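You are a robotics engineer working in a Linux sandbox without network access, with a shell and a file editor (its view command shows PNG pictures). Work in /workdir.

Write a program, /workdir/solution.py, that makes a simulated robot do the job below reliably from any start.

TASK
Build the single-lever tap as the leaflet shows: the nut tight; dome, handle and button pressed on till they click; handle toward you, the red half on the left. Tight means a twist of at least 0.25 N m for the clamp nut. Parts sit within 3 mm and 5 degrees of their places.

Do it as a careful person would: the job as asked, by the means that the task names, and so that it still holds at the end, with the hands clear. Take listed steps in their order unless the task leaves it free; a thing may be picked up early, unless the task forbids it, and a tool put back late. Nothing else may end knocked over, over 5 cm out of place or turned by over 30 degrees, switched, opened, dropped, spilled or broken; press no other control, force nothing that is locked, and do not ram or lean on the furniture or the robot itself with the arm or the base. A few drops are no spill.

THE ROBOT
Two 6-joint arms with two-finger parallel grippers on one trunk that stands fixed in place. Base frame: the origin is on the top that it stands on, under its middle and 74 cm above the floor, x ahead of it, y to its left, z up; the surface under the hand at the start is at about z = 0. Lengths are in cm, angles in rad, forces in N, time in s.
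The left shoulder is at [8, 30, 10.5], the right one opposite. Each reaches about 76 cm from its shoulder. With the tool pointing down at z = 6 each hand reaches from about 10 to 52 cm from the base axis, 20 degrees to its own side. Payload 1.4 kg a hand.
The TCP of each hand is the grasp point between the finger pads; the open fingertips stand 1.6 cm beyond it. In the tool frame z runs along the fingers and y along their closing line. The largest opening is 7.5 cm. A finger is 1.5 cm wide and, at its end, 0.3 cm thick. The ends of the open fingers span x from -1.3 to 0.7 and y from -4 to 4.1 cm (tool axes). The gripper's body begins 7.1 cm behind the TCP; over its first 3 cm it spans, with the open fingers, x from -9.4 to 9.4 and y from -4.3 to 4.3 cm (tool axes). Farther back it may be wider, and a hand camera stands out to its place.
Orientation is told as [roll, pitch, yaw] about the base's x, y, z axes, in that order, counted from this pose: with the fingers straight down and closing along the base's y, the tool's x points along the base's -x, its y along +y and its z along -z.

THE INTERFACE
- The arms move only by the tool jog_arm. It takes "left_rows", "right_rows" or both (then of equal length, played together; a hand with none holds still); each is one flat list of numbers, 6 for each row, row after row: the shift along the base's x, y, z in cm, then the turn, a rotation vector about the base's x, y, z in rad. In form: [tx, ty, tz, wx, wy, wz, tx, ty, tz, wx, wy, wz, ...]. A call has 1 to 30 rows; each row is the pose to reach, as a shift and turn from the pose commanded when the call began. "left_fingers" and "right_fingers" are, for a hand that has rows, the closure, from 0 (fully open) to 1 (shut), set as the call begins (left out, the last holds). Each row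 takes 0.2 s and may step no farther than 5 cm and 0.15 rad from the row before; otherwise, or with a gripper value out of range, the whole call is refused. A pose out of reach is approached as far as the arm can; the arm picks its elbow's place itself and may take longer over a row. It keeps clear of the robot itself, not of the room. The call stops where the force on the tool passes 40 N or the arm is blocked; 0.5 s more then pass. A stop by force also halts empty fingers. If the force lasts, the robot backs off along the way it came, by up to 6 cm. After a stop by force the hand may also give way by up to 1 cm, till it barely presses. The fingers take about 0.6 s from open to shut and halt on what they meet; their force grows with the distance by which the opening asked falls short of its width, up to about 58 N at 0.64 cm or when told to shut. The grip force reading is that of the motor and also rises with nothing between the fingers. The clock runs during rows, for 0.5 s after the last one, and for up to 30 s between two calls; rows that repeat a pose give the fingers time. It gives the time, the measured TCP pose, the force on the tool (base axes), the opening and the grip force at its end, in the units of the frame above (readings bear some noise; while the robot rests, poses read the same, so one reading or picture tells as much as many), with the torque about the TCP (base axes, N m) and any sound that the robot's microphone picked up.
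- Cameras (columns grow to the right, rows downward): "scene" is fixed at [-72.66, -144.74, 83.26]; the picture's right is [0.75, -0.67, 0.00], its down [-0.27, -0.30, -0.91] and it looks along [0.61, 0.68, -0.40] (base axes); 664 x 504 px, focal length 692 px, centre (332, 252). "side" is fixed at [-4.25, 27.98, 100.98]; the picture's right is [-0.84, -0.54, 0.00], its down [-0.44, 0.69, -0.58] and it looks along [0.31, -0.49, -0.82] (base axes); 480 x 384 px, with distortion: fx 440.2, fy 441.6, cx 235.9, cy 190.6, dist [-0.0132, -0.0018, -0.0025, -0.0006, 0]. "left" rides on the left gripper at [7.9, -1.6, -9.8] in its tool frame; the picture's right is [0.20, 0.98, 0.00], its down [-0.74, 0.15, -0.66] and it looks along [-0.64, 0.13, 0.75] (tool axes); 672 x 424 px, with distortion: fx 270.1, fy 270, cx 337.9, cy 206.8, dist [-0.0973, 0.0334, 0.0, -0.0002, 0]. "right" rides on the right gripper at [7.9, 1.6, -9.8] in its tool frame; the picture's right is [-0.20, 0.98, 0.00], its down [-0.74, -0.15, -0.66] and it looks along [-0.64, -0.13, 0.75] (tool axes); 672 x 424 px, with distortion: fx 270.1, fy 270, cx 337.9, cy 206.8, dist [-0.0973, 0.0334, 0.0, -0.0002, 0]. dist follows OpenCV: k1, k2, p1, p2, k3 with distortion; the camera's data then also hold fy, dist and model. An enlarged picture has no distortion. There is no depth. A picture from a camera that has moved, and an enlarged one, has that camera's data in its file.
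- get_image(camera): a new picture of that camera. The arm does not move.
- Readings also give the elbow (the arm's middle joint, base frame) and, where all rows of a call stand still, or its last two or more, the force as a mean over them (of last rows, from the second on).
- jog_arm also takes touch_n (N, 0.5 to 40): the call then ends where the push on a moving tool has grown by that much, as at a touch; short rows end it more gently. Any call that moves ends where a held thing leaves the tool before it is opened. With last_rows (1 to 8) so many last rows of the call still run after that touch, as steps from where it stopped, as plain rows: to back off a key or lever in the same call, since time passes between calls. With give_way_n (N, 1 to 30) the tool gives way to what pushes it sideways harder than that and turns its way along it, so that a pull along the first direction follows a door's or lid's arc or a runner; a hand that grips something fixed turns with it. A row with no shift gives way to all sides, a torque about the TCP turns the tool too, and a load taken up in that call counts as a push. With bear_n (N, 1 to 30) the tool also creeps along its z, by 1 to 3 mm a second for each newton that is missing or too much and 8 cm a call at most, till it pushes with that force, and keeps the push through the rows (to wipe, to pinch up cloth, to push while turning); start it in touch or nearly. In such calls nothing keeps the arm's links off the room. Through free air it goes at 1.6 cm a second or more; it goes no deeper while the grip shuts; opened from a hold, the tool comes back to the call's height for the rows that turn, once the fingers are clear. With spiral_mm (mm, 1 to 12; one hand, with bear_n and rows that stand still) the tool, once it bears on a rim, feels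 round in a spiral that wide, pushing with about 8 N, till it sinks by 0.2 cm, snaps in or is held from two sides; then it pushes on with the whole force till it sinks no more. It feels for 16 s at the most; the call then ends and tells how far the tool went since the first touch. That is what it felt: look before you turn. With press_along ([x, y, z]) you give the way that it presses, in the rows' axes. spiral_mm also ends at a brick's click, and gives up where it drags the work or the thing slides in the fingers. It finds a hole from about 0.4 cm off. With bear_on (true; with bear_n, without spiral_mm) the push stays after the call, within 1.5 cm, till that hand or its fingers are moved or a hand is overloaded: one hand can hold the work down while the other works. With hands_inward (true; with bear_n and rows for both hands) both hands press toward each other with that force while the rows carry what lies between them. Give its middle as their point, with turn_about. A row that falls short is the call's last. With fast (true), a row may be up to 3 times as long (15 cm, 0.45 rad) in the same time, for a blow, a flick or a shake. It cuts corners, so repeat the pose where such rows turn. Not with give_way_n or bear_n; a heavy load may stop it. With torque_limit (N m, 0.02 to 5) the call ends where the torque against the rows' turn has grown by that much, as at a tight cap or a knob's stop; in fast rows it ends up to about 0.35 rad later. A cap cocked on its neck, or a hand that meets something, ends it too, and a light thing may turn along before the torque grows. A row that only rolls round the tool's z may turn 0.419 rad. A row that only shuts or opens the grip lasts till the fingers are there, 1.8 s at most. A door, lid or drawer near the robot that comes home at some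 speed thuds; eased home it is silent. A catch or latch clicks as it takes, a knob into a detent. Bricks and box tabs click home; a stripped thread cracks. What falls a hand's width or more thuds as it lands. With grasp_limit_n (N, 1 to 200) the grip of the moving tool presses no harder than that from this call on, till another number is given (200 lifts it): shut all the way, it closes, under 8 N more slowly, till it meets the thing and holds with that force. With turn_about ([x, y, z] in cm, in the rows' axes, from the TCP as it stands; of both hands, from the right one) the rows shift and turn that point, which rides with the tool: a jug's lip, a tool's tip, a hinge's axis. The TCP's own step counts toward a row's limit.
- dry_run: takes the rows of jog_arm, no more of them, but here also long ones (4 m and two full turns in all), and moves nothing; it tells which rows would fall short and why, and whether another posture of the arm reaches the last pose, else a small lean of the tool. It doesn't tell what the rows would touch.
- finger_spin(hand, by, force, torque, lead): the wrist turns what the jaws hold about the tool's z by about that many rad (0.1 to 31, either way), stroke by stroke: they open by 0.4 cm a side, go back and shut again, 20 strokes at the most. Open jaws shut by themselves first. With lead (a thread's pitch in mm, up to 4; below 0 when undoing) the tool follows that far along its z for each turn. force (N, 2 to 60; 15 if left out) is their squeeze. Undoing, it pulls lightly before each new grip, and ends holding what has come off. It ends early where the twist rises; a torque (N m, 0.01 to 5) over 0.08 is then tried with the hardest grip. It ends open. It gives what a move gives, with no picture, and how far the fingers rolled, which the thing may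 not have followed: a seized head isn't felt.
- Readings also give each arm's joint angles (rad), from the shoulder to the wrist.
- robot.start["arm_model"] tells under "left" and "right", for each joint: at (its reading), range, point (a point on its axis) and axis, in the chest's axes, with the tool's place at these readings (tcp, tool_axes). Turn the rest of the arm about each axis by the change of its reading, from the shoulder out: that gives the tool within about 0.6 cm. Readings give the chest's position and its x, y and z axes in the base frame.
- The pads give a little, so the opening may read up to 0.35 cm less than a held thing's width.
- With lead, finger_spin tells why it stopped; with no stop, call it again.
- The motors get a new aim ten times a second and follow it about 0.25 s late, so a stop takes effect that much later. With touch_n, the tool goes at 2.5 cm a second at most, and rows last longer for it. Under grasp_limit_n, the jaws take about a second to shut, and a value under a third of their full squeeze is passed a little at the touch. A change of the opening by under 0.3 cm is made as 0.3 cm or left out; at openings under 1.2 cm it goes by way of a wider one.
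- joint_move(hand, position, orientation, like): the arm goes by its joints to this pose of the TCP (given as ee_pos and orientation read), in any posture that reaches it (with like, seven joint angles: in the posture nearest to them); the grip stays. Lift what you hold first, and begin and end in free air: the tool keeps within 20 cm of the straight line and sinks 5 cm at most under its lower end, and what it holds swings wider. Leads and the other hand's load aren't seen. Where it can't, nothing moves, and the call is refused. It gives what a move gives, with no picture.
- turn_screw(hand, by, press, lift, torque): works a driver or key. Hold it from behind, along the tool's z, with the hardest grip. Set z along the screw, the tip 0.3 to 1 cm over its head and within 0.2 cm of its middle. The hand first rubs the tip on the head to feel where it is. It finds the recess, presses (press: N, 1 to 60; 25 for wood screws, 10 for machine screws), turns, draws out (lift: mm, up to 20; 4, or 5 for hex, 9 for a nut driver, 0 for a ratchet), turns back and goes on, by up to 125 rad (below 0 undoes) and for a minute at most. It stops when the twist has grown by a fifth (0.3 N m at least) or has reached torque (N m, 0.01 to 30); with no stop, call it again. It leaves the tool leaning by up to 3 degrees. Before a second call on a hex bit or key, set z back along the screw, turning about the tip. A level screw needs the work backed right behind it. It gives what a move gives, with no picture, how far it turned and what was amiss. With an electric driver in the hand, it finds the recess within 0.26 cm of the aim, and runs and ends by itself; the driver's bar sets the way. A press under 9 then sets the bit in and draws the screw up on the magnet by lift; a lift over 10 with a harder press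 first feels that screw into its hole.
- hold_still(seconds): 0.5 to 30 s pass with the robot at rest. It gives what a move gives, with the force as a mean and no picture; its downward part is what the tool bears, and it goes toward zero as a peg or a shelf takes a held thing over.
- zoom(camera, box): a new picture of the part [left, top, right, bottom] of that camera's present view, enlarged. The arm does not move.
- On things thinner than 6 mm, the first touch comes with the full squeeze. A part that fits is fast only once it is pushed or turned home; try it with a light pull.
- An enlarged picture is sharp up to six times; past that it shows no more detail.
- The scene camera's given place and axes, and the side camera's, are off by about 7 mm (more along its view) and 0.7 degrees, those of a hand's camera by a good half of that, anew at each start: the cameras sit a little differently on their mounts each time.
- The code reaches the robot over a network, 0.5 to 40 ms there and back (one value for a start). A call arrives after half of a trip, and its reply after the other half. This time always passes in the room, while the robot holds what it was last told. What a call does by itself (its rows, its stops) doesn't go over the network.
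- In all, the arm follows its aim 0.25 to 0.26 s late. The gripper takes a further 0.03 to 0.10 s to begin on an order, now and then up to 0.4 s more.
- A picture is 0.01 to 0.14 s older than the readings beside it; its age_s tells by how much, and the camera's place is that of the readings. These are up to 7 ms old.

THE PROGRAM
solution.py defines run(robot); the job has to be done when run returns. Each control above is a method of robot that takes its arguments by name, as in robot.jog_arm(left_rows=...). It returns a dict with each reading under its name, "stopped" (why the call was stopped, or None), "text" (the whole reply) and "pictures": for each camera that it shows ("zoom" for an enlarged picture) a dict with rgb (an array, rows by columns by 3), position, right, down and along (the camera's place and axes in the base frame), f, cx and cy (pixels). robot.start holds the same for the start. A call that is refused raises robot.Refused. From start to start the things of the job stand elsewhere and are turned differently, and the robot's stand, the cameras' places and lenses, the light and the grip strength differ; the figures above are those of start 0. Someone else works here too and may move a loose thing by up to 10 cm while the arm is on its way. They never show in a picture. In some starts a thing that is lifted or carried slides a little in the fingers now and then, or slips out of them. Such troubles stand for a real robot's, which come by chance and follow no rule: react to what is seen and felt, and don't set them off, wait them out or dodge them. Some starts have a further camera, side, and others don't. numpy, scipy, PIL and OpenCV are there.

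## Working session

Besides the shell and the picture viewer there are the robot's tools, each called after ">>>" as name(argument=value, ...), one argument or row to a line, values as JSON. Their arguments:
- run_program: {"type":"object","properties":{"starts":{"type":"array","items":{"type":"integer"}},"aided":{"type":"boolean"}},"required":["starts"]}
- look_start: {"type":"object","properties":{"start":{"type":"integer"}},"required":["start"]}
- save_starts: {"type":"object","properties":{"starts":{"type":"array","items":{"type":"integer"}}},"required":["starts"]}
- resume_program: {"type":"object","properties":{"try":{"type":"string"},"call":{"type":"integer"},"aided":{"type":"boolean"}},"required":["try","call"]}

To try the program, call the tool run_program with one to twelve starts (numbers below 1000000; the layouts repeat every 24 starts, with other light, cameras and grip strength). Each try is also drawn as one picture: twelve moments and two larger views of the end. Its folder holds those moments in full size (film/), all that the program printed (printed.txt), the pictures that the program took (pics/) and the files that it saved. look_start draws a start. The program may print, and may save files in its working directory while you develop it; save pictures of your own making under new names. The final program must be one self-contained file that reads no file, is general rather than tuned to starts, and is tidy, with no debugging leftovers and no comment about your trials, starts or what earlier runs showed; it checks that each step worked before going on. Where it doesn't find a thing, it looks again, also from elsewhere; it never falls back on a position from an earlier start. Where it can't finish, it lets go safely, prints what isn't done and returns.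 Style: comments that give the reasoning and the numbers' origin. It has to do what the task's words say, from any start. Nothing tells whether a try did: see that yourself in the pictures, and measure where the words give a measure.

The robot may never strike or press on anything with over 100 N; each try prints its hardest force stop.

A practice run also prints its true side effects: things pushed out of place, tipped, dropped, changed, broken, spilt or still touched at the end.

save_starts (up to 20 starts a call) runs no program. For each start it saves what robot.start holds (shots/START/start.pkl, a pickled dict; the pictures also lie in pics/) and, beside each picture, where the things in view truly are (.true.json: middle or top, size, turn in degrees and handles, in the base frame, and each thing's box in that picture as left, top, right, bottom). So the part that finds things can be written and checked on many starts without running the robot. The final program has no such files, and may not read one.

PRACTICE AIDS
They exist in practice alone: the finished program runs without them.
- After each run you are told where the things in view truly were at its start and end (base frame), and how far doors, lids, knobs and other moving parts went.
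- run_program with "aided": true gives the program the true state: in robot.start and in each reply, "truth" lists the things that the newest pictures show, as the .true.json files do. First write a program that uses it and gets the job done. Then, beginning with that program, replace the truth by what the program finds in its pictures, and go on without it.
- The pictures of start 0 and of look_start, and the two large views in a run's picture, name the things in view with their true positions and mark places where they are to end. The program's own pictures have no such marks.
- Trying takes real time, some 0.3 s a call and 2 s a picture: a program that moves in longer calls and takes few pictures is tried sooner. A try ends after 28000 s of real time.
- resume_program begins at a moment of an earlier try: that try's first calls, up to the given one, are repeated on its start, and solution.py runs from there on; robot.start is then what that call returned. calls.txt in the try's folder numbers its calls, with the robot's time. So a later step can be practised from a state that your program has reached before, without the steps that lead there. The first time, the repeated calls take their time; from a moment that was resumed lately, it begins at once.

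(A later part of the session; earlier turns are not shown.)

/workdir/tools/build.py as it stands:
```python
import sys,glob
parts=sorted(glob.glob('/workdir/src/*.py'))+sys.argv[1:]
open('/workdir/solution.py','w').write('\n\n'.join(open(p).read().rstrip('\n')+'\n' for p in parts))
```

```bash
cd /workdir; cat src/f_arm.py src/e_space.py
```

```text
# -------------------------------------------------------------------- the arms
class Setback(Exception):
    """A step went wrong in a way that a fresh look and another try may mend."""


# The motors act as springs (N m a radian): their readings against the force, on pressing the table.
STIFFNESS = np.array([80.0, 80.0, 80.0, 10.0, 10.0, 10.0])
# A tremor of about twice each joint's friction (rad) lets the joints come to rest on their aim.
TREMOR = np.array([0.011, 0.012, 0.012, 0.02, 0.014, 0.016])
FULL_OPENING = 7.5
# Only the spout is heavy enough to bend the arm much: its weight (N) and centre, by the joints' wind-up.
SPOUT_WEIGHT, SPOUT_CENTRE = 4.0, (5.4, 0, 4.2)


class Calibration:
    """A Kalman filter for how far each hand truly lies from its readings, and for the tap's place.

    For each arm: 6 joint offsets, 4 sags under its own weight, a lasting error of the camera's
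    mount (6) and an error that holds only near the present posture (6).
    """
    SIZE = 22
    LOCAL = np.array([0.07] * 3 + [0.004] * 3)

    def __init__(self):
        self.x = np.r_[np.tile(np.r_[np.zeros(6), 1e-3, 1.5e-3, 8e-3, 7e-3, np.zeros(12)], 2), 0, 0, 0]
        deviation = np.r_[0.012, [0.02] * 5, 1e-3, 1.5e-3, 7e-3, 5e-3, [0.07] * 3, [0.006] * 3, self.LOCAL]
        self.P = np.diag(np.r_[deviation, deviation, 1, 1, 1] ** 2)

    def tap_pose(self, x=None):
        px, py, yaw = (self.x if x is None else x)[-3:]
        return flat_pose(px, py, 0, yaw)

    def set_tap(self, arm, T):
        """Enters the tap where an arm sees it, so that its place shares that arm's errors."""
        share = -self.sensitivity(arm, T, False)[[0, 1, 5], :-3]
        self.x[-3:] = T[0, 3], T[1, 3], yaw_of(T)
        self.P[-3:, :-3] = share @ self.P[:-3, :-3]
        self.P[:-3, -3:] = self.P[-3:, :-3].T
        self.P[-3:, -3:] = self.P[-3:, :-3] @ share.T + np.diag([0.3, 0.3, 0.02]) ** 2

    def fade(self, arm, moved):
        """The local error is forgotten as the joints move on; any move may take up some play."""
        keep, part = 0.85 * math.exp(-moved / 0.4), slice(arm.offset + 16, arm.offset + 22)
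        self.x[part] *= keep
        self.P[part] *= keep
        self.P[:, part] *= keep
        self.P[part, part] += np.diag(self.LOCAL ** 2) * (1 - keep ** 2)

    def sensitivity(self, arm, T, on_tap):
        """How the pose that a thing at T seems to have changes with each number of the filter."""
        q, J = arm.read_angles(), np.zeros((6, len(self.x)))
        now, in_tap = arm.true_pose(q), inv(self.tap_pose()) @ T
        for k in [*range(arm.offset, arm.offset + self.SIZE), *((-3, -2, -1) if on_tap else ())]:
            x = self.x.copy()
            x[k] += 1e-6
            J[:, k] = gap(now @ inv(arm.true_pose(q, x)) @ (self.tap_pose(x) @ in_tap if on_tap else T), T) / 1e-6
        return J

    def update(self, J, S, seen, covariance):
        """Takes in a fit that began with covariance S, moved by `seen` and ended with `covariance`."""
        gain = self.P @ J.T @ np.linalg.inv(S)
        self.x += gain @ seen
        self.P -= gain @ (S - covariance) @ gain.T
        self.P = (self.P + self.P.T) / 2


class Arm:
    """One arm. Its methods take and give true poses; the calibration turns them into commands."""

    def __init__(self, cell, name):
        self.cell, self.name, start = cell, name, cell.robot.start
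        self.side = 1 if name == "left" else -1
        self.offset = Calibration.SIZE * (name == "right")
        self.kin = Kinematics(start["arm_model"][name], np.array(start["chest position"]))
        self.lens = start["pictures"][name]
        self.held, self.in_hand, self.held_width, self.load = None, np.eye(4), 0.0, 0.0
        self.take_up_load()
        # The camera's place in tool axes as described; fit_mount corrects it.
        s = self.side
        axes = np.array([[0.203 * s, 0.979, 0], [-0.738, 0.153 * s, -0.657], [-0.643, 0.133 * s, 0.754]])
        self.mount = pose(Rotation.from_matrix(axes.T).as_matrix(), (7.9, -1.63 * s, -9.77))

    # ---- readings
    def reading(self, key):
        return self.cell.readings[f"{self.name}_{key}"]

    def read_pose(self):
        return pose(Rotation.from_euler("xyz", self.reading("orientation")).as_matrix() @ TOOL_DOWN,
                    self.reading("ee_pos"))

    def read_angles(self):
        return self.kin.inverse(self.read_pose())[0]

    @property
    def opening(self):
        return self.reading("opening")

    def load_torques(self, q):
        """What the load asks of each joint at the angles (..., 6)."""
        T = self.kin.forward(q[..., None, :] + 1e-5 * np.eye(7, 6))
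        energy = self.load / 100 * T[..., 2, :] @ self.in_hand @ (*SPOUT_CENTRE, 1)
        return (energy[..., 6:] - energy[..., :6]) / 1e-5

    def command(self, q):
        """The pose to be sent for joint angles (..., 6): it winds the joints up to bear the load."""
        limits = self.kin.limits + (0.005, -0.005)
        return self.kin.forward(np.clip(q - self.load_torques(q) / STIFFNESS, *limits.T))

    def errors(self, q, x=None):
        """The joints' offsets at this posture, and the error left in tool axes."""
        x = (self.cell.calibration.x if x is None else x)[self.offset:self.offset + Calibration.SIZE]
        torques = self.kin.weight_torques(q) + (self.load and self.load_torques(q))
        return x[:6] + np.r_[0, x[6:10], 0] * torques, nudged(np.eye(4), x[10:16] + x[16:22])

    def true_pose(self, q=None, x=None):
        q = self.read_angles() if q is None else q
        offsets, rest = self.errors(q, x)
        return self.kin.forward(q + offsets) @ rest

    def angles(self, T, force=0.0):
        """The joint command that brings the tool truly to T, and presses straight down there."""
        offsets, rest = self.errors(self.kin.inverse(T)[0])
        q = self.kin.inverse(T @ inv(rest))[0] - offsets
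        if force:
            # The push acts along the axis of the held part, or else through the tool point.
            lever = np.zeros(3) if self.held is None else T[:3, :3] @ self.in_hand[:3, 3] / 100
            J = self.kin.jacobian(q)
            q = q + (J[:3].T @ (-force * UP) / 100 + J[3:].T @ np.cross(lever, -force * UP)) / STIFFNESS
        return q

    # ---- moves
    def run(self, commands, opening=None):
        """Plays joint commands as rows; tells whether it got through them, for a row that is out of
        reach ends a call. Any stop, by force or for a lost part, is a setback."""
        poses, before = [self.sent], self.read_angles()
        for T in self.command(np.array(commands)):
            last, d = poses[-1], gap(T, poses[-1])
            count = math.ceil(max(norm(d[:3]) / 4.8, norm(d[3:]) / 0.14, 1e-9))
            poses += [nudged(last, d * k / count) for k in range(1, count + 1)]
        poses, through = poses[1:], True
        fingers = {} if opening is None else {f"{self.name}_fingers": float(np.clip(1 - opening / FULL_OPENING, 0, 1))}
        while poses and through:
            now, poses = poses[:30], poses[30:]
            rows = np.concatenate([gap(T, self.sent) for T in now]).tolist()
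            reply = self.cell.call("jog_arm", **{f"{self.name}_rows": rows}, **fingers)
            through = not reply["stopped"] and "out of reach" not in reply["text"]
            self.aim, self.sent = commands[-1], now[-1]
        if not through:
            self.take_up_load()
        self.cell.calibration.fade(self, norm(self.read_angles() - before))
        if reply["stopped"]:
            raise Setback(reply["stopped"])
        return through

    def tremble(self, commands, strength, fading):
        """Plays joint commands with a tremor that fades over the last rows. Its offsets swap their
        sign each row, and are so combined that the tool point hardly moves."""
        signs = np.array(list(itertools.product((1, -1), repeat=6))) * TREMOR
        quiet = signs[np.linalg.norm(signs @ self.kin.jacobian(commands[-1])[:3].T, axis=1).argmin()]
        left = np.arange(len(commands))[::-1]
        self.run(commands + np.outer(strength * np.minimum(left / fading, 1) * (-1) ** left, quiet))

    def line_commands(self, T, speed):
        start = self.true_pose(self.aim)
        d = gap(T, start)
        # 0.2 s a row; a turn counts as the way of a point 15 cm off.
        count = math.ceil(max(norm(d[:3]), 15 * norm(d[3:])) / (0.2 * speed) + 0.5)
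        return [self.angles(nudged(start, d * t)) for t in eased(count)]

    def line(self, T, speed=5.0):
        self.tremble(self.line_commands(T, speed), 0.7, 2)

    def steady(self, T, speed=4.0):
        """Goes straight to T and comes to rest there in spite of friction; gives how far it is off."""
        commands = self.line_commands(T, speed)
        self.tremble(commands + commands[-1:] * 9, 1.0, 9)
        return gap(self.true_pose(), T)

    def take_up_load(self):
        """In free air, what a tremor leaves of the way is sag: from now on the commands make up for it."""
        self.aim = self.read_angles()
        self.sent = self.command(self.aim)

    def settle(self, T, tolerance):
        for attempt in range(3):
            off = self.steady(T)
            if norm(off[:3]) < tolerance and norm(off[3:]) < tolerance / 10:
                return
            if attempt and norm(off[:3]) > 1.0:
                raise Setback("the hand doesn't get to its place")
            self.take_up_load()

    def set_opening(self, opening):
        self.run([self.aim] * 4, opening)

    def set_load(self, load):
        """Takes a weight onto the arm, or leaves it to what the part stands on."""
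        if load != self.load:
            self.load = load
            self.run([self.aim] * 2)

    # ---- pictures
    def look(self, at=None, radius=None):
        """A picture of the hand's camera: all of it, or enlarged round a ball at `at`."""
        T = self.true_pose()
        if at is None:
            picture = self.cell.call("get_image", camera=self.name)["pictures"][self.name]
        else:
            box = zoom_box(self.lens, apply(inv(T @ self.mount), at), radius)
            picture = self.cell.call("zoom", camera=self.name, box=box)["pictures"]["zoom"]
        view = View(picture, T @ self.mount)
        other = self.cell.other(self)
        rods = MAST + arm_rods(other.kin, other.read_angles())
        robot = Shape(*(rod(a, b, r + 1) for a, b, r in rods),
                      *(moved(piece, other.true_pose()) for piece in hand_pieces(other.opening, 1)))
        view.blockers = [(Shape(*hand_pieces(self.opening, 0.12)), inv(self.mount)), (robot, inv(view.T))]
        return view

    def fit_mount(self, picture):
        """Finds where the camera sits on this start from the fingers that it sees; gives the score."""
        view = View(picture, self.mount)
        fingers = Shape(*(finger(self.opening, side, count=6) for side in (1, -1)))
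        fingers.creased[:] = False
        best = Fit(np.eye(4))
        for depth in (0, -0.4, 0.4, -0.8, 0.8):
            T = best_slide(view, fingers, pose(p=depth * self.mount[:3, 2]), 20).T
            fit = refine([view], fingers, T, spread(0.35, 0.004), (6, 4, 3, 2, 2), prior=np.eye(4))
            best = max(best, fit, key=lambda f: f.score)
        if best.score > 0.6:
            self.mount = inv(best.T) @ self.mount
        return best.score


def eased(count):
    """Shares of a way for `count` rows, with a gentle start and end."""
    pace = np.minimum(np.minimum(np.arange(1, count + 1), np.arange(count, 0, -1)) / 2.5, 1)
    return np.cumsum(pace) / pace.sum()


def zoom_box(lens, C, radius):
    """The part of a camera's picture that holds a ball at C (camera axes); six times is its limit."""
    height, width = lens["rgb"].shape[:2]
    x = C[:2] / max(C[2], 1.0)
    k1, k2 = (0, 0) if lens.get("dist") is None else lens["dist"][:2]
    r2 = min(x @ x, 1.5)
    uv = np.array([lens["cx"], lens["cy"]]) + lens["f"] * x * (1 + k1 * r2 + k2 * r2 * r2)
    half = np.clip(lens["f"] * radius / max(C[2], 1.0), height / 12, height / 2 - 1) * np.array([width / height, 1])
    uv = np.clip(uv, half, (width, height) - half)
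    return np.r_[uv - half, uv + half].tolist()
# ----------------------------------------------------------------- free space
# A solid is (pose, half sizes, whether it is round about its z, radius of a skin round it).
def cuboid(lo, hi, T=np.eye(4)):
    return T @ pose(p=np.add(lo, hi) / 2), np.subtract(hi, lo) / 2, False, 0.0


def drum(r, z0, z1):
    return pose(p=(0, 0, (z0 + z1) / 2)), np.array([r, 1e3, (z1 - z0) / 2]), True, 0.0


def capsule(a, b, r):
    z = unit(np.subtract(b, a))
    x = unit(np.cross(z, [0.3, 0.5, 0.8]))
    T = pose(np.stack([x, np.cross(z, x), z], 1), np.add(a, b) / 2)
    return T, np.array([0, 0, norm(np.subtract(b, a)) / 2]), False, r


TUBE = [(x, 0, z) for x, z in (SPOUT_PATH[k] for k in (1, 2, 3, 6, 9))]
# The tube's straight part rises by 0.46 rad.
TUBE_AXES = rot([0, -0.46, 0])
SOLIDS = {
    "base ring": [drum(2.9, 0, 1.1)],
    "glide ring": [drum(2.76, 0, 0.4)],
    "spout": [drum(2.75, 0, 4.76)] + [capsule(a, b, 1.05) for a, b in zip(TUBE, TUBE[1:])],
    "cartridge": [drum(1.75, 0, 3.4), drum(1.2, 0, 4.6), drum(0.64, 0, 6.0),
                  cuboid((1.6, -0.25, 0.2), (2.01, 0.25, 3.27))],
    "nut": [drum(2.4, 0, 2.6)],
    "dome": [drum(2.75, 0, 3.63)],
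    "handle": [drum(2.25, 0, 1.98), drum(0.4, 0, 2.56), cuboid((1.5, -0.8, -0.3), (8.62, 0.8, 0.3), LEVER)],
    "button": [drum(1, 0, 1)],
    "tap": [cuboid((-5.5, -7, 0), (5.5, 7, BOARD_TOP)), cuboid((-1.3, -9.4, 0), (1.3, 9.4, 0.6)),
            drum(2.1, 0, BODY_TOP)],
    "peg board": [cuboid((-4, -4.5, 0), (18, 4.5, 1.2)), drum(1.9, 0, 5.8)],
    "ribbed board": [cuboid((-8.5, -3.5, 0), (8.5, 3.5, 0.8))]
    + [cuboid((x - 0.4, -3.3, 0), (x + 0.4, 3.3, 1.6)) for x in (-5.7, -3.3, 3.3, 5.7)],
    # The sheet with 1 cm to spare, and the stand behind it.
    "leaflet": [cuboid((-3, -22, 0), (1, 22, 30.7), SHEET), cuboid((-20, -22, 0), (-6, 22, 13))],
}


def solids_at(kind, T):
    return [(T @ A, *rest) for A, *rest in SOLIDS[kind]]


class Space:
    """Distances from balls (x, y, z, radius) to a set of solids."""

    def __init__(self, solids):
        poses, half, self.round, skin = (np.array(column) for column in zip(*solids))
        self.axes, self.places = poses[:, :3, :3].astype(np.float32), poses[:, :3, 3].astype(np.float32)
        self.half, self.skin = half.astype(np.float32), skin.astype(np.float32)

    def distance(self, P):
        flat, best = P.reshape(-1, 3).astype(np.float32), np.inf
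        for axes, place, half, is_round, skin in zip(self.axes, self.places, self.half, self.round, self.skin):
            x, y, z = np.abs(axes.T @ (flat - place).T)
            x, y, z = (np.sqrt(x * x + y * y) if is_round else x) - half[0], y - half[1], z - half[2]
            outside = np.sqrt(np.maximum(x, 0) ** 2 + np.maximum(y, 0) ** 2 + np.maximum(z, 0) ** 2)
            best = np.minimum(best, outside + np.minimum(np.maximum(np.maximum(x, y), z), 0) - skin)
        return best.reshape(P.shape[:-1])

    def clearance(self, balls):
        return (self.distance(balls[..., :3]) - balls[..., 3]).min(-1)


def finger_balls(opening):
    """Balls that fill the fingers; they grow toward the palm, where the hand's place is less sure."""
    table, balls = np.array(FINGER[::-1]), []
    for z in (1.45, 0.9, 0.2, -0.7, -1.8, -3.2, -4.7, -6.2):
        x0, x1, inner, outer = (np.interp(z, table[:, 0], table[:, k]) for k in (1, 2, 3, 4))
        r, spare = (outer - inner) / 2, 0.08 * (1.45 - z)
        for x in np.linspace(x0 + r, x1 - r, int((x1 - x0) / (0.45 + 1.5 * r)) + 2):
            balls += [(x, side * (opening / 2 + inner + r + spare), z, r + spare) for side in (1, -1)]
    return np.array(balls)


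# Palm, gripper motor, camera bracket and camera, from the robot's description and its pictures.
PALM_BALLS = np.array([(x, y, -8.7, 1.9) for x in (-7.8, -5.2, -2.7, -0.2) for y in (-4.2, -1.4, 1.4, 4.2)]
                      + [(-4.4, 0, -12.5, 3.6), (4.3, 0, -11.8, 1.6), (8.6, -1.3, -10.6, 2.3), (8.6, 1.3, -10.6, 2.3)])


def hand_balls(opening):
    return np.concatenate([finger_balls(opening), PALM_BALLS])


def part_balls(kind, T):
    points = apply(T, shape_of(kind, 12).vertices)
    if kind in ("spout", "handle"):
        points = np.concatenate([points[::3], apply(T, shape_of(kind, 12).surface_points(1.6)[0])])
    _, first = np.unique(np.round(points / 1.2), axis=0, return_index=True)
    return np.c_[points[first], np.full(len(first), 0.1)]


def carried(T, balls):
    """Balls given in tool axes, for tool poses (..., 4, 4)."""
    P = balls[:, :3] @ np.swapaxes(T[..., :3, :3], -1, -2) + T[..., None, :3, 3]
    return np.concatenate([P, np.broadcast_to(balls[:, 3:], P.shape[:-1] + (1,))], -1)


def link_balls(points):
    """Balls along an arm's links, from the points of Kinematics.chain."""
    rows = [(0, 1, 0.35, 4.5), (0, 1, 0.7, 4.5), (1, 2, 0, 5.2), (1, 2, 0.25, 4.8), (1, 2, 0.5, 4.3),
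            (1, 2, 0.75, 4.3), (2, 3, 0, 4.8), (3, 4, 0, 4.2), (3, 4, 0.7, 3.8)]
    a, b, t, r = (np.array(column) for column in zip(*rows))
    P = points[..., a, :] * (1 - t[:, None]) + points[..., b, :] * t[:, None]
    return np.concatenate([P, np.broadcast_to(r[:, None], P.shape[:-1] + (1,))], -1)


def arm_rods(kin, q):
    """Rods (from, to, radius) round an arm's links, its wrist motors and its hand camera."""
    T, (shoulder, elbow, wrist, centre, motor) = kin.chain(q)
    return [(np.append(kin.base, 0), shoulder, 4.5), (shoulder, elbow, 4.0), (elbow, wrist, 4.5),
            (wrist, centre, 3.5), (centre, motor, 3.3), (apply(T, (-2, 0, -13)), apply(T, (8.8, 0, -10.6)), 1.0),
            (apply(T, (8.8, -1.7, -10.8)), apply(T, (8.8, 1.7, -10.8)), 1.8)]


def own_clearance(kin, points, balls):
    """How far balls (..., n, 4) stay from the arm's own foot and upper arm."""
    foot = np.broadcast_to(np.append(kin.base, 0), points[..., 0, :].shape)
    best = np.inf
    for a, b, r in ((foot, points[..., 0, :], 5.0), (points[..., 0, :], points[..., 1, :], 3.5)):
        d, to = (b - a)[..., None, :], balls[..., :3] - a[..., None, :]
        t = np.clip((to * d).sum(-1, keepdims=True) / (d * d).sum(-1, keepdims=True), 0, 1)
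        best = np.minimum(best, (np.linalg.norm(to - t * d, axis=-1) - r - balls[..., 3]).min(-1))
    return best
```

```bash
cd /workdir; sed -n 1,105p src/c_parts.py; grep -n "^def \|^class \|    def " src/a_geom.py src/b_mesh.py src/d_vision.py
```

```text
# ---------------------------------------------------------------- the things
# All sizes are measured from enlarged pictures of the parts. Each part has its origin in the
# middle of its underside, z up, and x toward the front of the finished tap.
BOARD_TOP, BODY_TOP, BODY_FLOOR = 1.8, 10.3, 8.0
SPOUT_PATH = [(2.3, 2.35), (3.0, 2.35), (4.0, 2.36), (15.05, 7.85), (15.46, 7.96), (15.89, 7.94),
              (16.28, 7.77), (16.59, 7.47), (16.78, 7.1), (17.18, 5.71)]
LEVER = pose(rot([0, -0.222, 0]), (0, 0, 1.14))
# The leaflet is an A3 sheet that leans back on a stand.
SHEET = pose(rot([0, -0.47, 0]), (0, 0, 0.1))


def shoulder(r, z, width, height, n):
    return [(r - width + width * math.cos(a), z - height + height * math.sin(a))
            for a in np.linspace(0, math.pi / 2, n)]


def pieces_of(kind, n):
    """The pieces of one thing, with n sides to a circle."""
    if kind == "base ring":
        return [washer(2.15, 2.9, 1.1, 0.085, 0.055, CHROME, n)]
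    if kind == "glide ring":
        return [washer(2.15, 2.765, 0.41, 0.08, 0.05, WHITE, n)]
    if kind == "spout":
        return [washer(2.17, 2.75, 4.76, 0.1, 0.05, CHROME, n), pipe(SPOUT_PATH, 1.05, CHROME, n // 2)]
    if kind == "cartridge":
        return [lathe([(0, 0), (1.74, 0), (1.74, 3.4), (1.2, 3.4), (1.2, 4.6), (0, 4.6)],
                      [BLUE, BLUE, BLUE, WHITE, WHITE], n),
                block((-0.45, -0.45, 4.4), (0.45, 0.45, 6.0), WHITE, 0.05),
                block((1.6, -0.25, 0.2), (2.01, 0.25, 3.27), YELLOW)]
    if kind == "nut":
        return [lathe([(2.1, 0), (2.4, 0), (2.4, 2.545), (2.345, 2.6), (1.295, 2.6), (1.295, 2.2),
                       (2.1, 2.2), (2.1, 0)], BRASS, n)]
    if kind == "dome":
        return [lathe([(2.45, 0), (2.75, 0)] + shoulder(2.75, 3.63, 0.78, 0.78, 5)
                      + [(1.35, 3.63), (1.35, 3.2), (2.45, 2.9), (2.45, 0)], CHROME, n)]
    if kind == "handle":
        return [lathe([(0, 0.1), (2.25, 0.1)] + shoulder(2.25, 1.98, 0.29, 0.29, 4)
                      + [(0.4, 1.98), (0.4, 2.45), (0.29, 2.56), (0, 2.56)], CHROME, n),
                moved(rounded_bar(1.5, 8.62, 0.8, 0.3, CHROME), LEVER)]
    if kind == "button":
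        # Seen from the front (+x), the left is -y.
        halves = np.where(np.arange(n) < n // 2, BLUE, RED)
        return [lathe([(0, 0), (1, 0), (1, 0.9), (0.9, 1), (0, 1)], np.tile(halves, (4, 1)), n)]
    if kind == "tap":
        profile = [(0, 1.3), (2.1, 1.3), (2.1, BOARD_TOP), (2.1, 3.9), (2.1, 4.1), (2.1, 7.31), (2.1, 7.51),
                   (2.1, BODY_TOP - 0.075), (2.025, BODY_TOP), (1.88, BODY_TOP), (1.79, BODY_TOP - 0.09),
                   (1.79, BODY_FLOOR), (0, BODY_FLOOR)]
        return [lathe(profile, [HIDDEN, WOOD, BRASS, BLACK, BRASS, BLACK] + [BRASS] * 5 + [HIDDEN], n),
                block((-5.5, -7, 0), (5.5, 7, BOARD_TOP), WOOD, 0.1)]
    if kind == "peg board":
        return [block((-4, -4.5, 0), (18, 4.5, 1.2), WOOD), lathe([(0, 1), (1.9, 1), (1.9, 5.8), (0, 5.8)], WOOD, n)]
    if kind == "ribbed board":
        return [block((-8.5, -3.5, 0), (8.5, 3.5, 0.8), WOOD)] + [
            block((x - 0.4, -3.3, 0.5), (x + 0.4, 3.3, 1.6), WOOD) for x in (-5.7, -3.3, 3.3, 5.7)]
    if kind == "leaflet":
        frames = [((-0.1, y - 0.03, 1), (0.01, y + 0.03, 27)) for y in range(-20, 21, 10)]
        frames += [((-0.1, -20, z - 0.03), (0.01, 20, z + 0.03)) for z in np.linspace(1, 27, 4)]
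        return [moved(block(lo, hi, PAPER), SHEET) for lo, hi in [((-0.3, -21, 0), (0, 21, 29.7)), *frames]]
    raise KeyError(kind)


_shapes = {}


def shape_of(kind, n=48):
    if (kind, n) not in _shapes:
        _shapes[kind, n] = Shape(*pieces_of(kind, n))
    return _shapes[kind, n]


# ------------------------------------------------------------ the robot's bulk
# A finger's sections from the tip back, in tool axes: z, x from and to, inner and outer face.
# They are fitted to the fingers' outlines in the hand cameras.
FINGER = [(1.6, -0.36, 0.58, 0.02, 0.27), (1.35, -0.62, 0.65, 0.0, 0.3), (0.0, -1.82, 0.65, 0.01, 0.54),
          (-1.2, -2.89, 0.67, 0.08, 0.75), (-2.6, -4.16, 0.7, 0.17, 1.31), (-4.0, -5.42, 0.71, 0.25, 1.89),
          (-5.4, -7.8, 0.6, 0.32, 2.56), (-6.5, -9.4, 0.6, 0.32, 2.6)]
TIP = FINGER[0][0]


def finger(opening, side, grow=0.0, count=len(FINGER)):
    rings = []
    for k, (z, x0, x1, inner, outer) in enumerate(FINGER[:count]):
        y0, y1 = sorted((side * (opening / 2 + inner - grow), side * (opening / 2 + outer + grow)))
        z += grow * (k == 0)
        rings.insert(0, np.array([(x0 - grow, y0, z), (x1 + grow, y0, z), (x1 + grow, y1, z), (x0 - grow, y1, z)]))
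    ends = [r.mean(0) + 1e-3 * (r - r.mean(0)) for r in (rings[0], rings[-1])]
    return loft([ends[0]] + rings + [ends[1]], [HIDDEN] + [BLACK] * count)


def rod(a, b, radius, n=8):
    z = unit(np.subtract(b, a))
    x = unit(np.cross(z, [0.3, 0.5, 0.8]))
    length = norm(np.subtract(b, a))
    return moved(lathe([(0, 0), (radius, 0), (radius, length), (0, length)], BLACK, n),
                 pose(np.stack([x, np.cross(z, x), z], 1), a))


def hand_pieces(opening, grow=0.0):
    return [finger(opening, 1, grow), finger(opening, -1, grow),
            block((-9.4 - grow, -6.2 - grow, -8.0), (1.6 + grow, 6.2 + grow, -6.5), BLACK),
            rod((-4.4, 0, -9), (-4.4, 0, -20), 3.0 + grow)]


# The camera mast between the arms: foot, then the pole that leans back.
MAST = [((0, 0, 0), (0, 0, 9), 4.8), ((0, 0, 9), (-16, 0, 55), 2.2), ((-16, 0, 55), (-14, 0, 80), 2.2)]
src/a_geom.py:16:def rot(v):
src/a_geom.py:20:def rotvec(R):
src/a_geom.py:24:def pose(R=None, p=(0, 0, 0)):
src/a_geom.py:32:def flat_pose(x, y, z=0.0, yaw=0.0):
src/a_geom.py:36:def inv(T):
src/a_geom.py:40:def apply(T, P):
src/a_geom.py:44:def shifted(T, d):
src/a_geom.py:48:def unit(v):
src/a_geom.py:53:def norm(v):
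src/a_geom.py:57:def wrap(a):
src/a_geom.py:61:def yaw_of(T):
src/a_geom.py:65:def tool_pose(p, yaw=0.0, lean=0.0):
src/a_geom.py:70:def blend(A, B, t):
src/a_geom.py:74:def gap(A, B):
src/a_geom.py:79:def nudged(T, d):
src/a_geom.py:83:def tilt_of(T):
src/a_geom.py:88:class Kinematics:
src/a_geom.py:96:    def __init__(self, model, chest):
src/a_geom.py:112:    def chain(self, q):
src/a_geom.py:119:        def ray(angle):
src/a_geom.py:133:    def forward(self, q):
src/a_geom.py:136:    def jacobian(self, q):
src/a_geom.py:141:    def weight_torques(self, q):
src/a_geom.py:147:    def inverse(self, T):
src/b_mesh.py:7:def loft(rings, materials):
src/b_mesh.py:20:def lathe(profile, materials, n=48):
src/b_mesh.py:26:def washer(inner, outer, height, bevel_in, bevel_out, material, n=48):
src/b_mesh.py:31:def block(lo, hi, material, bevel=0.0):
src/b_mesh.py:32:    def outline(z, inset):
src/b_mesh.py:40:    def middle(z):
src/b_mesh.py:49:def rounded_bar(x0, x1, half_width, half_height, material):
src/b_mesh.py:53:    def section(x, radius):
src/b_mesh.py:61:def pipe(path, radius, material, n=24):
src/b_mesh.py:74:def moved(piece, T):
src/b_mesh.py:78:class Shape:
src/b_mesh.py:81:    def __init__(self, *pieces):
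src/b_mesh.py:110:    def facing(self, eye):
src/b_mesh.py:113:    def surface_points(self, spacing):
src/d_vision.py:2:class View:
src/d_vision.py:5:    def __init__(self, picture, T=None):
src/d_vision.py:24:    def eye(self):
src/d_vision.py:27:    def pixels(self, C):
src/d_vision.py:30:    def project(self, P):
src/d_vision.py:33:    def rays(self, uv):
src/d_vision.py:37:    def on_level(self, uv, z):
src/d_vision.py:41:    def inside(self, uv, margin=2):
src/d_vision.py:44:    def sample(self, uv):
src/d_vision.py:50:    def hidden(self, C, bodies):
src/d_vision.py:73:    def edge_points(self, shape, T, spacing, others=(), clip=True):
src/d_vision.py:102:    def edge_strength(self, uv, normal, reach):
src/d_vision.py:112:def nearest_edges(view, uv, normal, reach):
src/d_vision.py:124:def pixel_jacobian(view, W, normal, pivot):
src/d_vision.py:131:class Fit:
src/d_vision.py:138:    def __init__(self, T, score=0.0, count=0, covariance=None):
src/d_vision.py:143:def spread(shift, tilt, turn=None, axis=UP):
src/d_vision.py:151:def refine(views, shape, T, covariance, reaches=(8, 5, 3, 2), others=(), prior=None):
src/d_vision.py:187:def edge_responses(view):
src/d_vision.py:203:def slide(view, shape, T, reach, others=(), points=120):
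src/d_vision.py:218:def best_slide(view, shape, T, reach, others=(), level=False):
src/d_vision.py:228:def search(view, shape, poses, covariance, others=(), keep=2):
```

```bash
cd /workdir; python tools/build.py; wc -l solution.py; sed -n 1,90p src/a_geom.py; sed -n 131,237p src/d_vision.py
```

```text
2605 solution.py
import functools
import itertools
import math

import cv2
import numpy as np
from scipy.spatial import cKDTree
from scipy.spatial.transform import Rotation

UP = np.array([0.0, 0.0, 1.0])
# Tool axes with the fingers straight down, as the robot's description gives them.
TOOL_DOWN = np.diag([-1.0, 1.0, -1.0])


# ---------------------------------------------------------------- rigid poses
def rot(v):
    return Rotation.from_rotvec(v).as_matrix()


def rotvec(R):
    return Rotation.from_matrix(R).as_rotvec()


def pose(R=None, p=(0, 0, 0)):
    T = np.eye(4)
    if R is not None:
        T[:3, :3] = R
    T[:3, 3] = p
    return T


def flat_pose(x, y, z=0.0, yaw=0.0):
    return pose(rot([0, 0, yaw]), (x, y, z))


def inv(T):
    return pose(T[:3, :3].T, -T[:3, :3].T @ T[:3, 3])


def apply(T, P):
    return np.asarray(P, float) @ T[:3, :3].T + T[:3, 3]


def shifted(T, d):
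    return pose(T[:3, :3], T[:3, 3] + d)


def unit(v):
    v = np.asarray(v, float)
    return v / (np.linalg.norm(v, axis=-1, keepdims=True) + 1e-12)


def norm(v):
    return float(np.linalg.norm(v))


def wrap(a):
    return (a + math.pi) % (2 * math.pi) - math.pi


def yaw_of(T):
    return math.atan2(T[1, 0] - T[0, 1], T[0, 0] + T[1, 1])


def tool_pose(p, yaw=0.0, lean=0.0):
    """Fingers down, then leant by `lean` so that they point along the heading `yaw`."""
    return pose(rot([0, 0, yaw]) @ rot([0, -lean, 0]) @ TOOL_DOWN, p)


def blend(A, B, t):
    return nudged(A, t * gap(B, A))


def gap(A, B):
    """The shift and the turn that lead from pose B to pose A."""
    return np.r_[A[:3, 3] - B[:3, 3], rotvec(A[:3, :3] @ B[:3, :3].T)]


def nudged(T, d):
    return pose(rot(d[3:]) @ T[:3, :3], T[:3, 3] + d[:3])


def tilt_of(T):
    return math.acos(np.clip(T[2, 2], -1, 1))


# ----------------------------------------------------------------- kinematics
class Kinematics:
    """Closed-form kinematics of one arm, with lengths taken from robot.start["arm_model"].

class Fit:
    """A fitted pose, the share of its edges that the picture bears out, and its covariance.

    The surprise is the squared distance from the prior pose, in standard deviations; the share
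    tells how much of the shape is in the picture and not hidden.
    """

    def __init__(self, T, score=0.0, count=0, covariance=None):
        self.T, self.score, self.count, self.covariance = T, score, count, covariance
        self.prior, self.surprise, self.share = T, 0.0, 0.0


def spread(shift, tilt, turn=None, axis=UP):
    """Covariance of a pose: shift in cm, tilt of `axis` and turn about it in rad."""
    C, along = np.zeros((6, 6)), np.outer(axis, axis)
    C[:3, :3] = np.diag(np.broadcast_to(shift, 3) ** 2.0)
    C[3:, 3:] = (np.eye(3) - along) * tilt ** 2 + along * (turn or tilt) ** 2
    return C


def refine(views, shape, T, covariance, reaches=(8, 5, 3, 2), others=(), prior=None):
    """Pulls a shape's edges onto those of the pictures, as far as `covariance` about `prior` allows."""
    prior = T if prior is None else prior
    stiffness = np.linalg.inv(covariance)
    fit = Fit(T)
    for reach in reaches:
        matches = []
        for view in views:
            size = view.f * shape.radius / max(norm(apply(T, shape.middle) - view.eye), shape.radius)
            e = view.edge_points(shape, T, float(np.clip(size / 30, 2, 5)), others)
            if len(e["P"]) >= 8:
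                offset, clear = nearest_edges(view, e["uv"], e["normal"], reach)
                matches.append((view, e, e["uv"] + offset[:, None] * e["normal"], clear))
        if not matches:
            return Fit(T)
        for _ in range(4):
            H, g = stiffness.copy(), -stiffness @ gap(T, prior)
            good = total = 0
            for view, e, found, clear in matches:
                W = apply(T, e["P"])
                miss = ((found - view.project(W)) * e["normal"]).sum(1)
                weight = np.where(e["strong"], 1.0, 0.4)
                good += (weight * np.minimum(clear / 0.4, 1) * (np.abs(miss) < view.tolerance)).sum()
                total += weight.sum()
                # Neighbouring points err together, so each counts as good to 2 pixels only.
                w = weight * clear / (1 + (miss / (0.3 * reach)) ** 2) / 2.0 ** 2
                J = pixel_jacobian(view, W, e["normal"], T[:3, 3])
                H += J.T @ (J * w[:, None])
                g += J.T @ (w * miss)
            T = nudged(T, np.linalg.solve(H, g))
        fit = Fit(T, good / total, sum(len(m[3]) for m in matches), np.linalg.inv(H))
    fit.prior, fit.surprise = prior, float(gap(T, prior) @ stiffness @ gap(T, prior))
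    fit.share = matches[0][1]["share"]
    return fit


def edge_responses(view):
    """For 8 directions, how clearly an edge runs across that direction near each pixel."""
    if view._responses is None:
        gx, gy = (cv2.Sobel(view.smooth, cv2.CV_32F, *d, scale=1 / 8) for d in ((1, 0), (0, 1)))
        xx, xy, yy = (cv2.GaussianBlur((a * b).sum(2), (0, 0), 0.8) for a, b in ((gx, gx), (gx, gy), (gy, gy)))
        size = np.sqrt(xx + yy)
        ridge = size / (cv2.dilate(size, np.ones((3, 3))) + 1e-3)
        clear = np.clip((size - 1.5) / (size + 6.0), 0, 1) * ridge ** 2
        view._responses = []
        for a in np.arange(8) * math.pi / 8:
            agree = ((xx - yy) * math.cos(2 * a) + 2 * xy * math.sin(2 * a)) / (xx + yy + 1e-3)
            response = cv2.dilate(clear * np.maximum(agree, 0) ** 2, np.ones((3, 3)))
            view._responses.append(cv2.GaussianBlur(response, (0, 0), 0.8))
    return view._responses


def slide(view, shape, T, reach, others=(), points=120):
    """Slides the shape's outline over the picture, `reach` pixels each way; gives the score map."""
    size = view.f * shape.radius / max(norm(apply(T, shape.middle) - view.eye), shape.radius)
    e = view.edge_points(shape, T, max(size * 14 / points, 1.5), others, clip=False)
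    responses, n = edge_responses(view), 2 * reach + 1
    score = np.zeros((n, n), np.float32)
    bins = np.round(np.arctan2(e["normal"][:, 1], e["normal"][:, 0]) / (math.pi / 8)).astype(int) % 8
    weights = np.where(e["strong"], 1.0, 0.4)
    for (u, v), k, w in zip((np.round(e["uv"]).astype(int) - reach).tolist(), bins.tolist(), weights.tolist()):
        patch = responses[k][max(v, 0):max(v + n, 0), max(u, 0):max(u + n, 0)]
        top, left = max(-v, 0), max(-u, 0)
        score[top:top + patch.shape[0], left:left + patch.shape[1]] += w * patch
    return score / max(weights.sum(), 1)


def best_slide(view, shape, T, reach, others=(), level=False):
    """The pose, slid across the line of sight (or over its level), that matches best."""
    score = slide(view, shape, T, reach, others)
    v, u = np.unravel_index(score.argmax(), score.shape)
    middle = apply(T, shape.middle)
    uv = view.project(middle) + (u - reach, v - reach)
    to = view.on_level(uv, middle[2]) if level else view.eye + view.rays(uv) * norm(middle - view.eye)
    return Fit(shifted(T, to - middle), float(score[v, u]))


def search(view, shape, poses, covariance, others=(), keep=2):
    """The best fit near any of the guessed poses; each is tried as it is and slid to its best match."""
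    distance = norm(apply(poses[0], shape.middle) - view.eye)
    doubt = math.sqrt(covariance[:3, :3].diagonal().max()) * view.f / distance
    slid = [(best_slide(view, shape, T, int(np.clip(2.5 * doubt, 6, 110)), others), T) for T in poses]
    slid.sort(key=lambda pair: -pair[0].score)
    starts = [(fit.T, prior) for fit, prior in slid[:keep]] + [(slid[0][1],) * 2] * (doubt < 40)
    fits = [refine([view], shape, T, covariance, (10, 7, 5, 3, 2), others, prior) for T, prior in starts]
    # Of two fits that are nearly as good, the one nearer to the guess wins.
    return max(fits, key=lambda fit: fit.score - 0.003 * fit.surprise)
```

>>> run_program(
  starts=[28],
)

```text
start 28: the program ran to its end; ended at 935 s after 533 calls; force stops 0; side effects: none; picture: runs/033_start28/film.png
truly, at the start (base frame, cm): base ring middle [41.0, 35.4, 0.6], turned -45.0 degrees; glide ring middle [46.5, 56.2, 1.8], turned -31.0 degrees; tap spout middle [40.4, 33.7, 2.3], turned 143.0 degrees; glide ring middle [41.8, 48.4, 1.8], turned -31.0 degrees; tap cartridge middle [49.2, 19.5, 3.0], turned 69.0 degrees; clamp nut middle [19.5, 12.8, 1.3], turned -163.0 degrees; dome cover middle [26.1, -1.1, 1.8], turned 112.0 degrees; tap handle middle [42.1, 10.0, 1.7], turned -43.0 degrees; red and blue button middle [32.2, 10.1, 0.5], turned -65.0 degrees; peg board middle [62.6, 35.7, 2.9], turned -135.0 degrees; ribbed board middle [44.1, 52.3, 0.8], turned -121.0 degrees; single-lever tap leaflet middle [50.9, -5.2, 13.3], turned -136.0 degrees
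truly, at the end (base frame, cm): base ring middle [36.4, 19.5, 2.3], turned -59.0 degrees; glide ring middle [36.4, 19.5, 8.4], turned -67.0 degrees; tap spout middle [31.1, 24.9, 7.7], turned -136.0 degrees; glide ring middle [36.5, 19.5, 3.1], turned -59.0 degrees; tap cartridge middle [36.2, 19.6, 11.0], turned -135.0 degrees; clamp nut middle [36.4, 19.4, 10.5], turned -124.0 degrees; dome cover middle [36.4, 19.4, 10.4], turned 161.0 degrees; tap handle middle [34.2, 21.7, 14.4], turned -136.0 degrees; red and blue button middle [36.3, 19.5, 15.2], turned -136.0 degrees; ribbed board middle [42.7, 53.0, 0.8], turned -111.0 degrees; single-lever tap leaflet middle [50.9, -5.2, 13.3], turned -136.0 degrees
base ring: the base ring doesn't slide on
spout: the spout isn't where it was
The tap is built.
```

View /workdir/runs/033_start28/film.png

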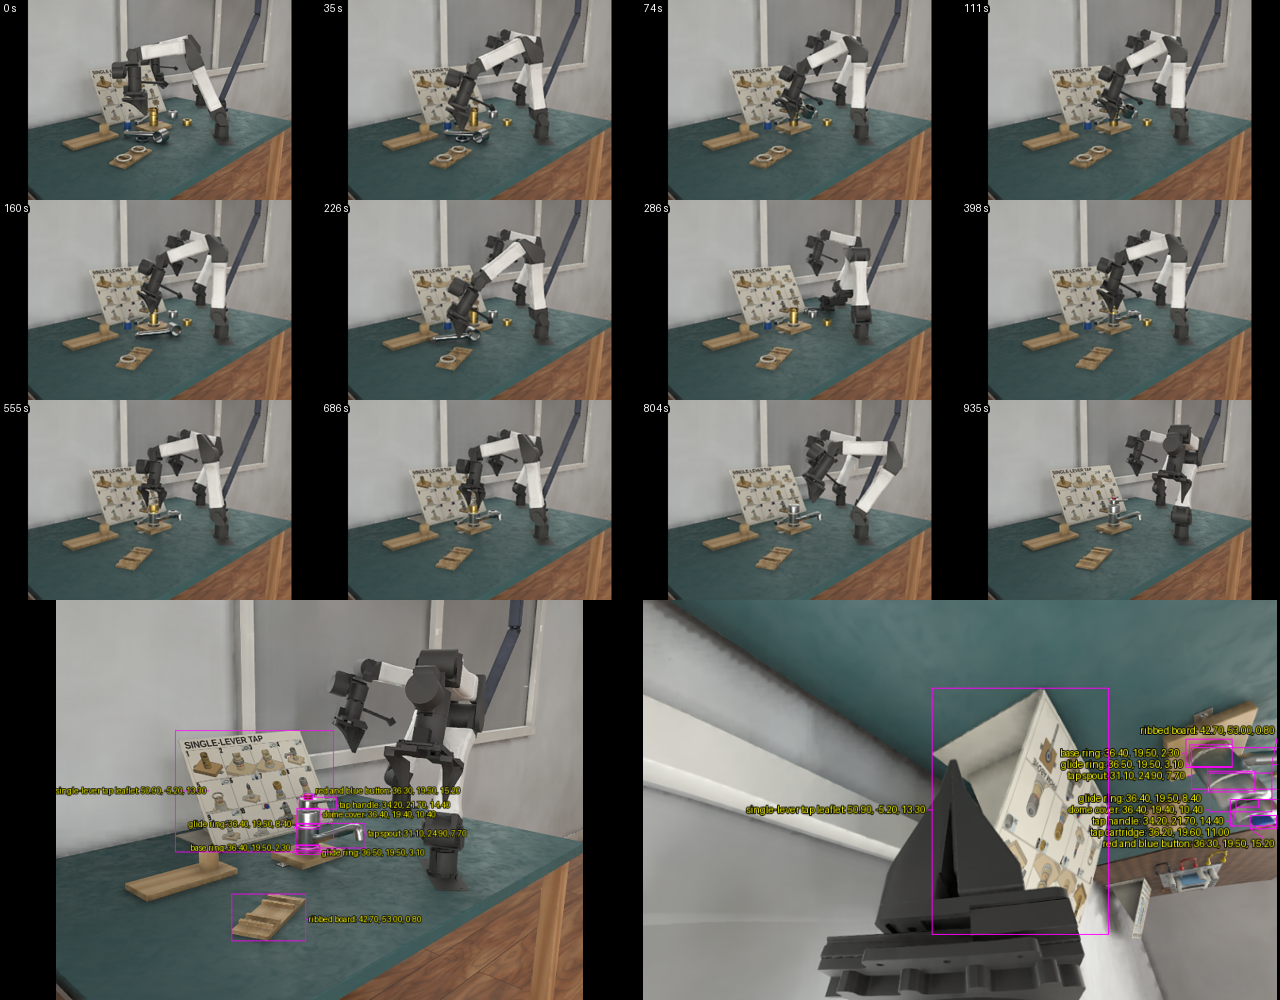

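```bash
cd /workdir; grep -h "SETBACK" runs/0*/out.txt | sed 's/^\[[^]]*\] //' | sed 's/[0-9.]\+/N/g' | sort | uniq -c | sort -rn | head -40; grep -l "left the" runs/0*/out.txt | head -50
```

```text
     16 SETBACK the hand doesn't get to its place
     16 SETBACK no hand can get at the spout
     13 SETBACK the cartridge isn't to be found
     12 SETBACK the fingers met something on their way to the spout
     11 SETBACK the dome isn't where it was
     10 SETBACK the spout doesn't show on the tap
     10 SETBACK no place to put the spout down
      8 SETBACK no place from which to see the spout
      8 SETBACK no hand can get at the glide ring
      7 SETBACK the nut isn't to be found
      7 SETBACK the handle isn't to be found
      6 SETBACK the fingers met something on their way to the base ring
      5 SETBACK stopped in row N (left hand): the held thing left the tool; the commanded pose is now the measured one
      4 SETBACK the nut isn't where it was
      3 SETBACK the fingers met something on their way to the button
      3 SETBACK the cartridge isn't where it was
      3 SETBACK stopped in row N (right hand): the held thing left the tool; the commanded pose is now the measured one
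      1 SETBACK the spout doesn't slide on
      1 SETBACK the fingers met something on their way to the glide ring
      1 SETBACK the fingers didn't shut on the handle
      1 SETBACK the base ring doesn't slide on
      1 SETBACK stopped in row N (right hand): the force on the tool passed its limit at N N (the readings are from after the stop); the commanded pose is now the measured one
      1 SETBACK stopped in row N (right hand): the arm was blocked; the commanded pose is now the measured one
      1 SETBACK no free way for the arm
runs/019_start9/out.txt
runs/023_start10/out.txt
runs/023_start3/out.txt
runs/027_start0/out.txt
runs/028_start0/out.txt
runs/029_start25/out.txt
runs/029_start34/out.txt
runs/029_start37/out.txt
```

```bash
cd /workdir; cat tools/sm.py tools/rp.py tools/ov.py tools/build.py; ls runs | tail -40; df -h /workdir | tail -1
```

```text
"""short report of a run: python tools/sm.py RUN [starts]"""
import sys,glob,re
run=sys.argv[1]
for d in sorted(glob.glob(f'/workdir/runs/{run}_start*'),key=lambda d:int(d.split('start')[-1].split('_')[0])):
    if sys.argv[2:] and d.split('start')[-1] not in sys.argv[2:]: continue
    L=open(d+'/out.txt').read().splitlines(); print('##',d.split('/')[-1],L[-1][:60],open(d+'/printed.txt').read().strip().splitlines()[-1:][:1])
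    for l in L:
        if 'SETBACK' in l or re.search(r'\] (SWIVEL \w+ -?\d|PUT_DOWN|SURVEY \[.\w+( \w+)?.\])',l) or 'inspected' in l and 'False' in l: print('   ',l[:110])
import sys,io; sys.path.insert(0,'/workdir/tools')
from sv import *
class _U(pickle.Unpickler):
    def persistent_load(self,p): return globals()[p[1]] if p[0]=='cls' else None
def load_ck(run,s,tag):
    st,n,clock=_U(open(f'/workdir/runs/{run}_start{s}/ck_{tag}.pkl','rb')).load(); return st
def whole_views(run,s,cell):
    for f in sorted(glob.glob(f'/workdir/runs/{run}_start{s}/pics/*.png')):
        name=f.split('_')[-1][:-4]
        if name not in('left','right') or f.split('/')[-1].startswith('000'): continue
        arm=cell.arms[name=='right']; v=View(load_pic(f))
        v.blockers=[(Shape(*hand_pieces(0,0.12)),inv(arm.mount))]
        yield f.split('/')[-1],arm,v
import sys,glob; sys.path.insert(0,'/workdir/tools')
from mont import mont
run=sys.argv[1]; fs=[]
for a in sys.argv[4:]:
    s,o=a.split(':'); fs+=glob.glob(f'/workdir/runs/{run}_start{s}/o{int(o):03d}_*.jpg')
mont(fs,'/tmp/m.png',int(sys.argv[2]),float(sys.argv[3]))
import sys,glob
parts=sorted(glob.glob('/workdir/src/*.py'))+sys.argv[1:]
open('/workdir/solution.py','w').write('\n\n'.join(open(p).read().rstrip('\n')+'\n' for p in parts))
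018_start8
019_start0
019_start2
019_start6
019_start9
020_start1
020_start20
020_start3
020_start6
021_start1
021_start6
022_start0
023_start0
023_start1
023_start10
023_start11
023_start12
023_start3
023_start4
023_start5
023_start7
023_start8
025_start8
026_start8
027_start0
028_start0
029_start25
029_start26
029_start27
029_start29
029_start30
029_start31
029_start33
029_start34
029_start37
029_start42
030_start7
031_start7
032_start7
033_start28
/dev/vda        252G  4.7G   77G   6% /
```

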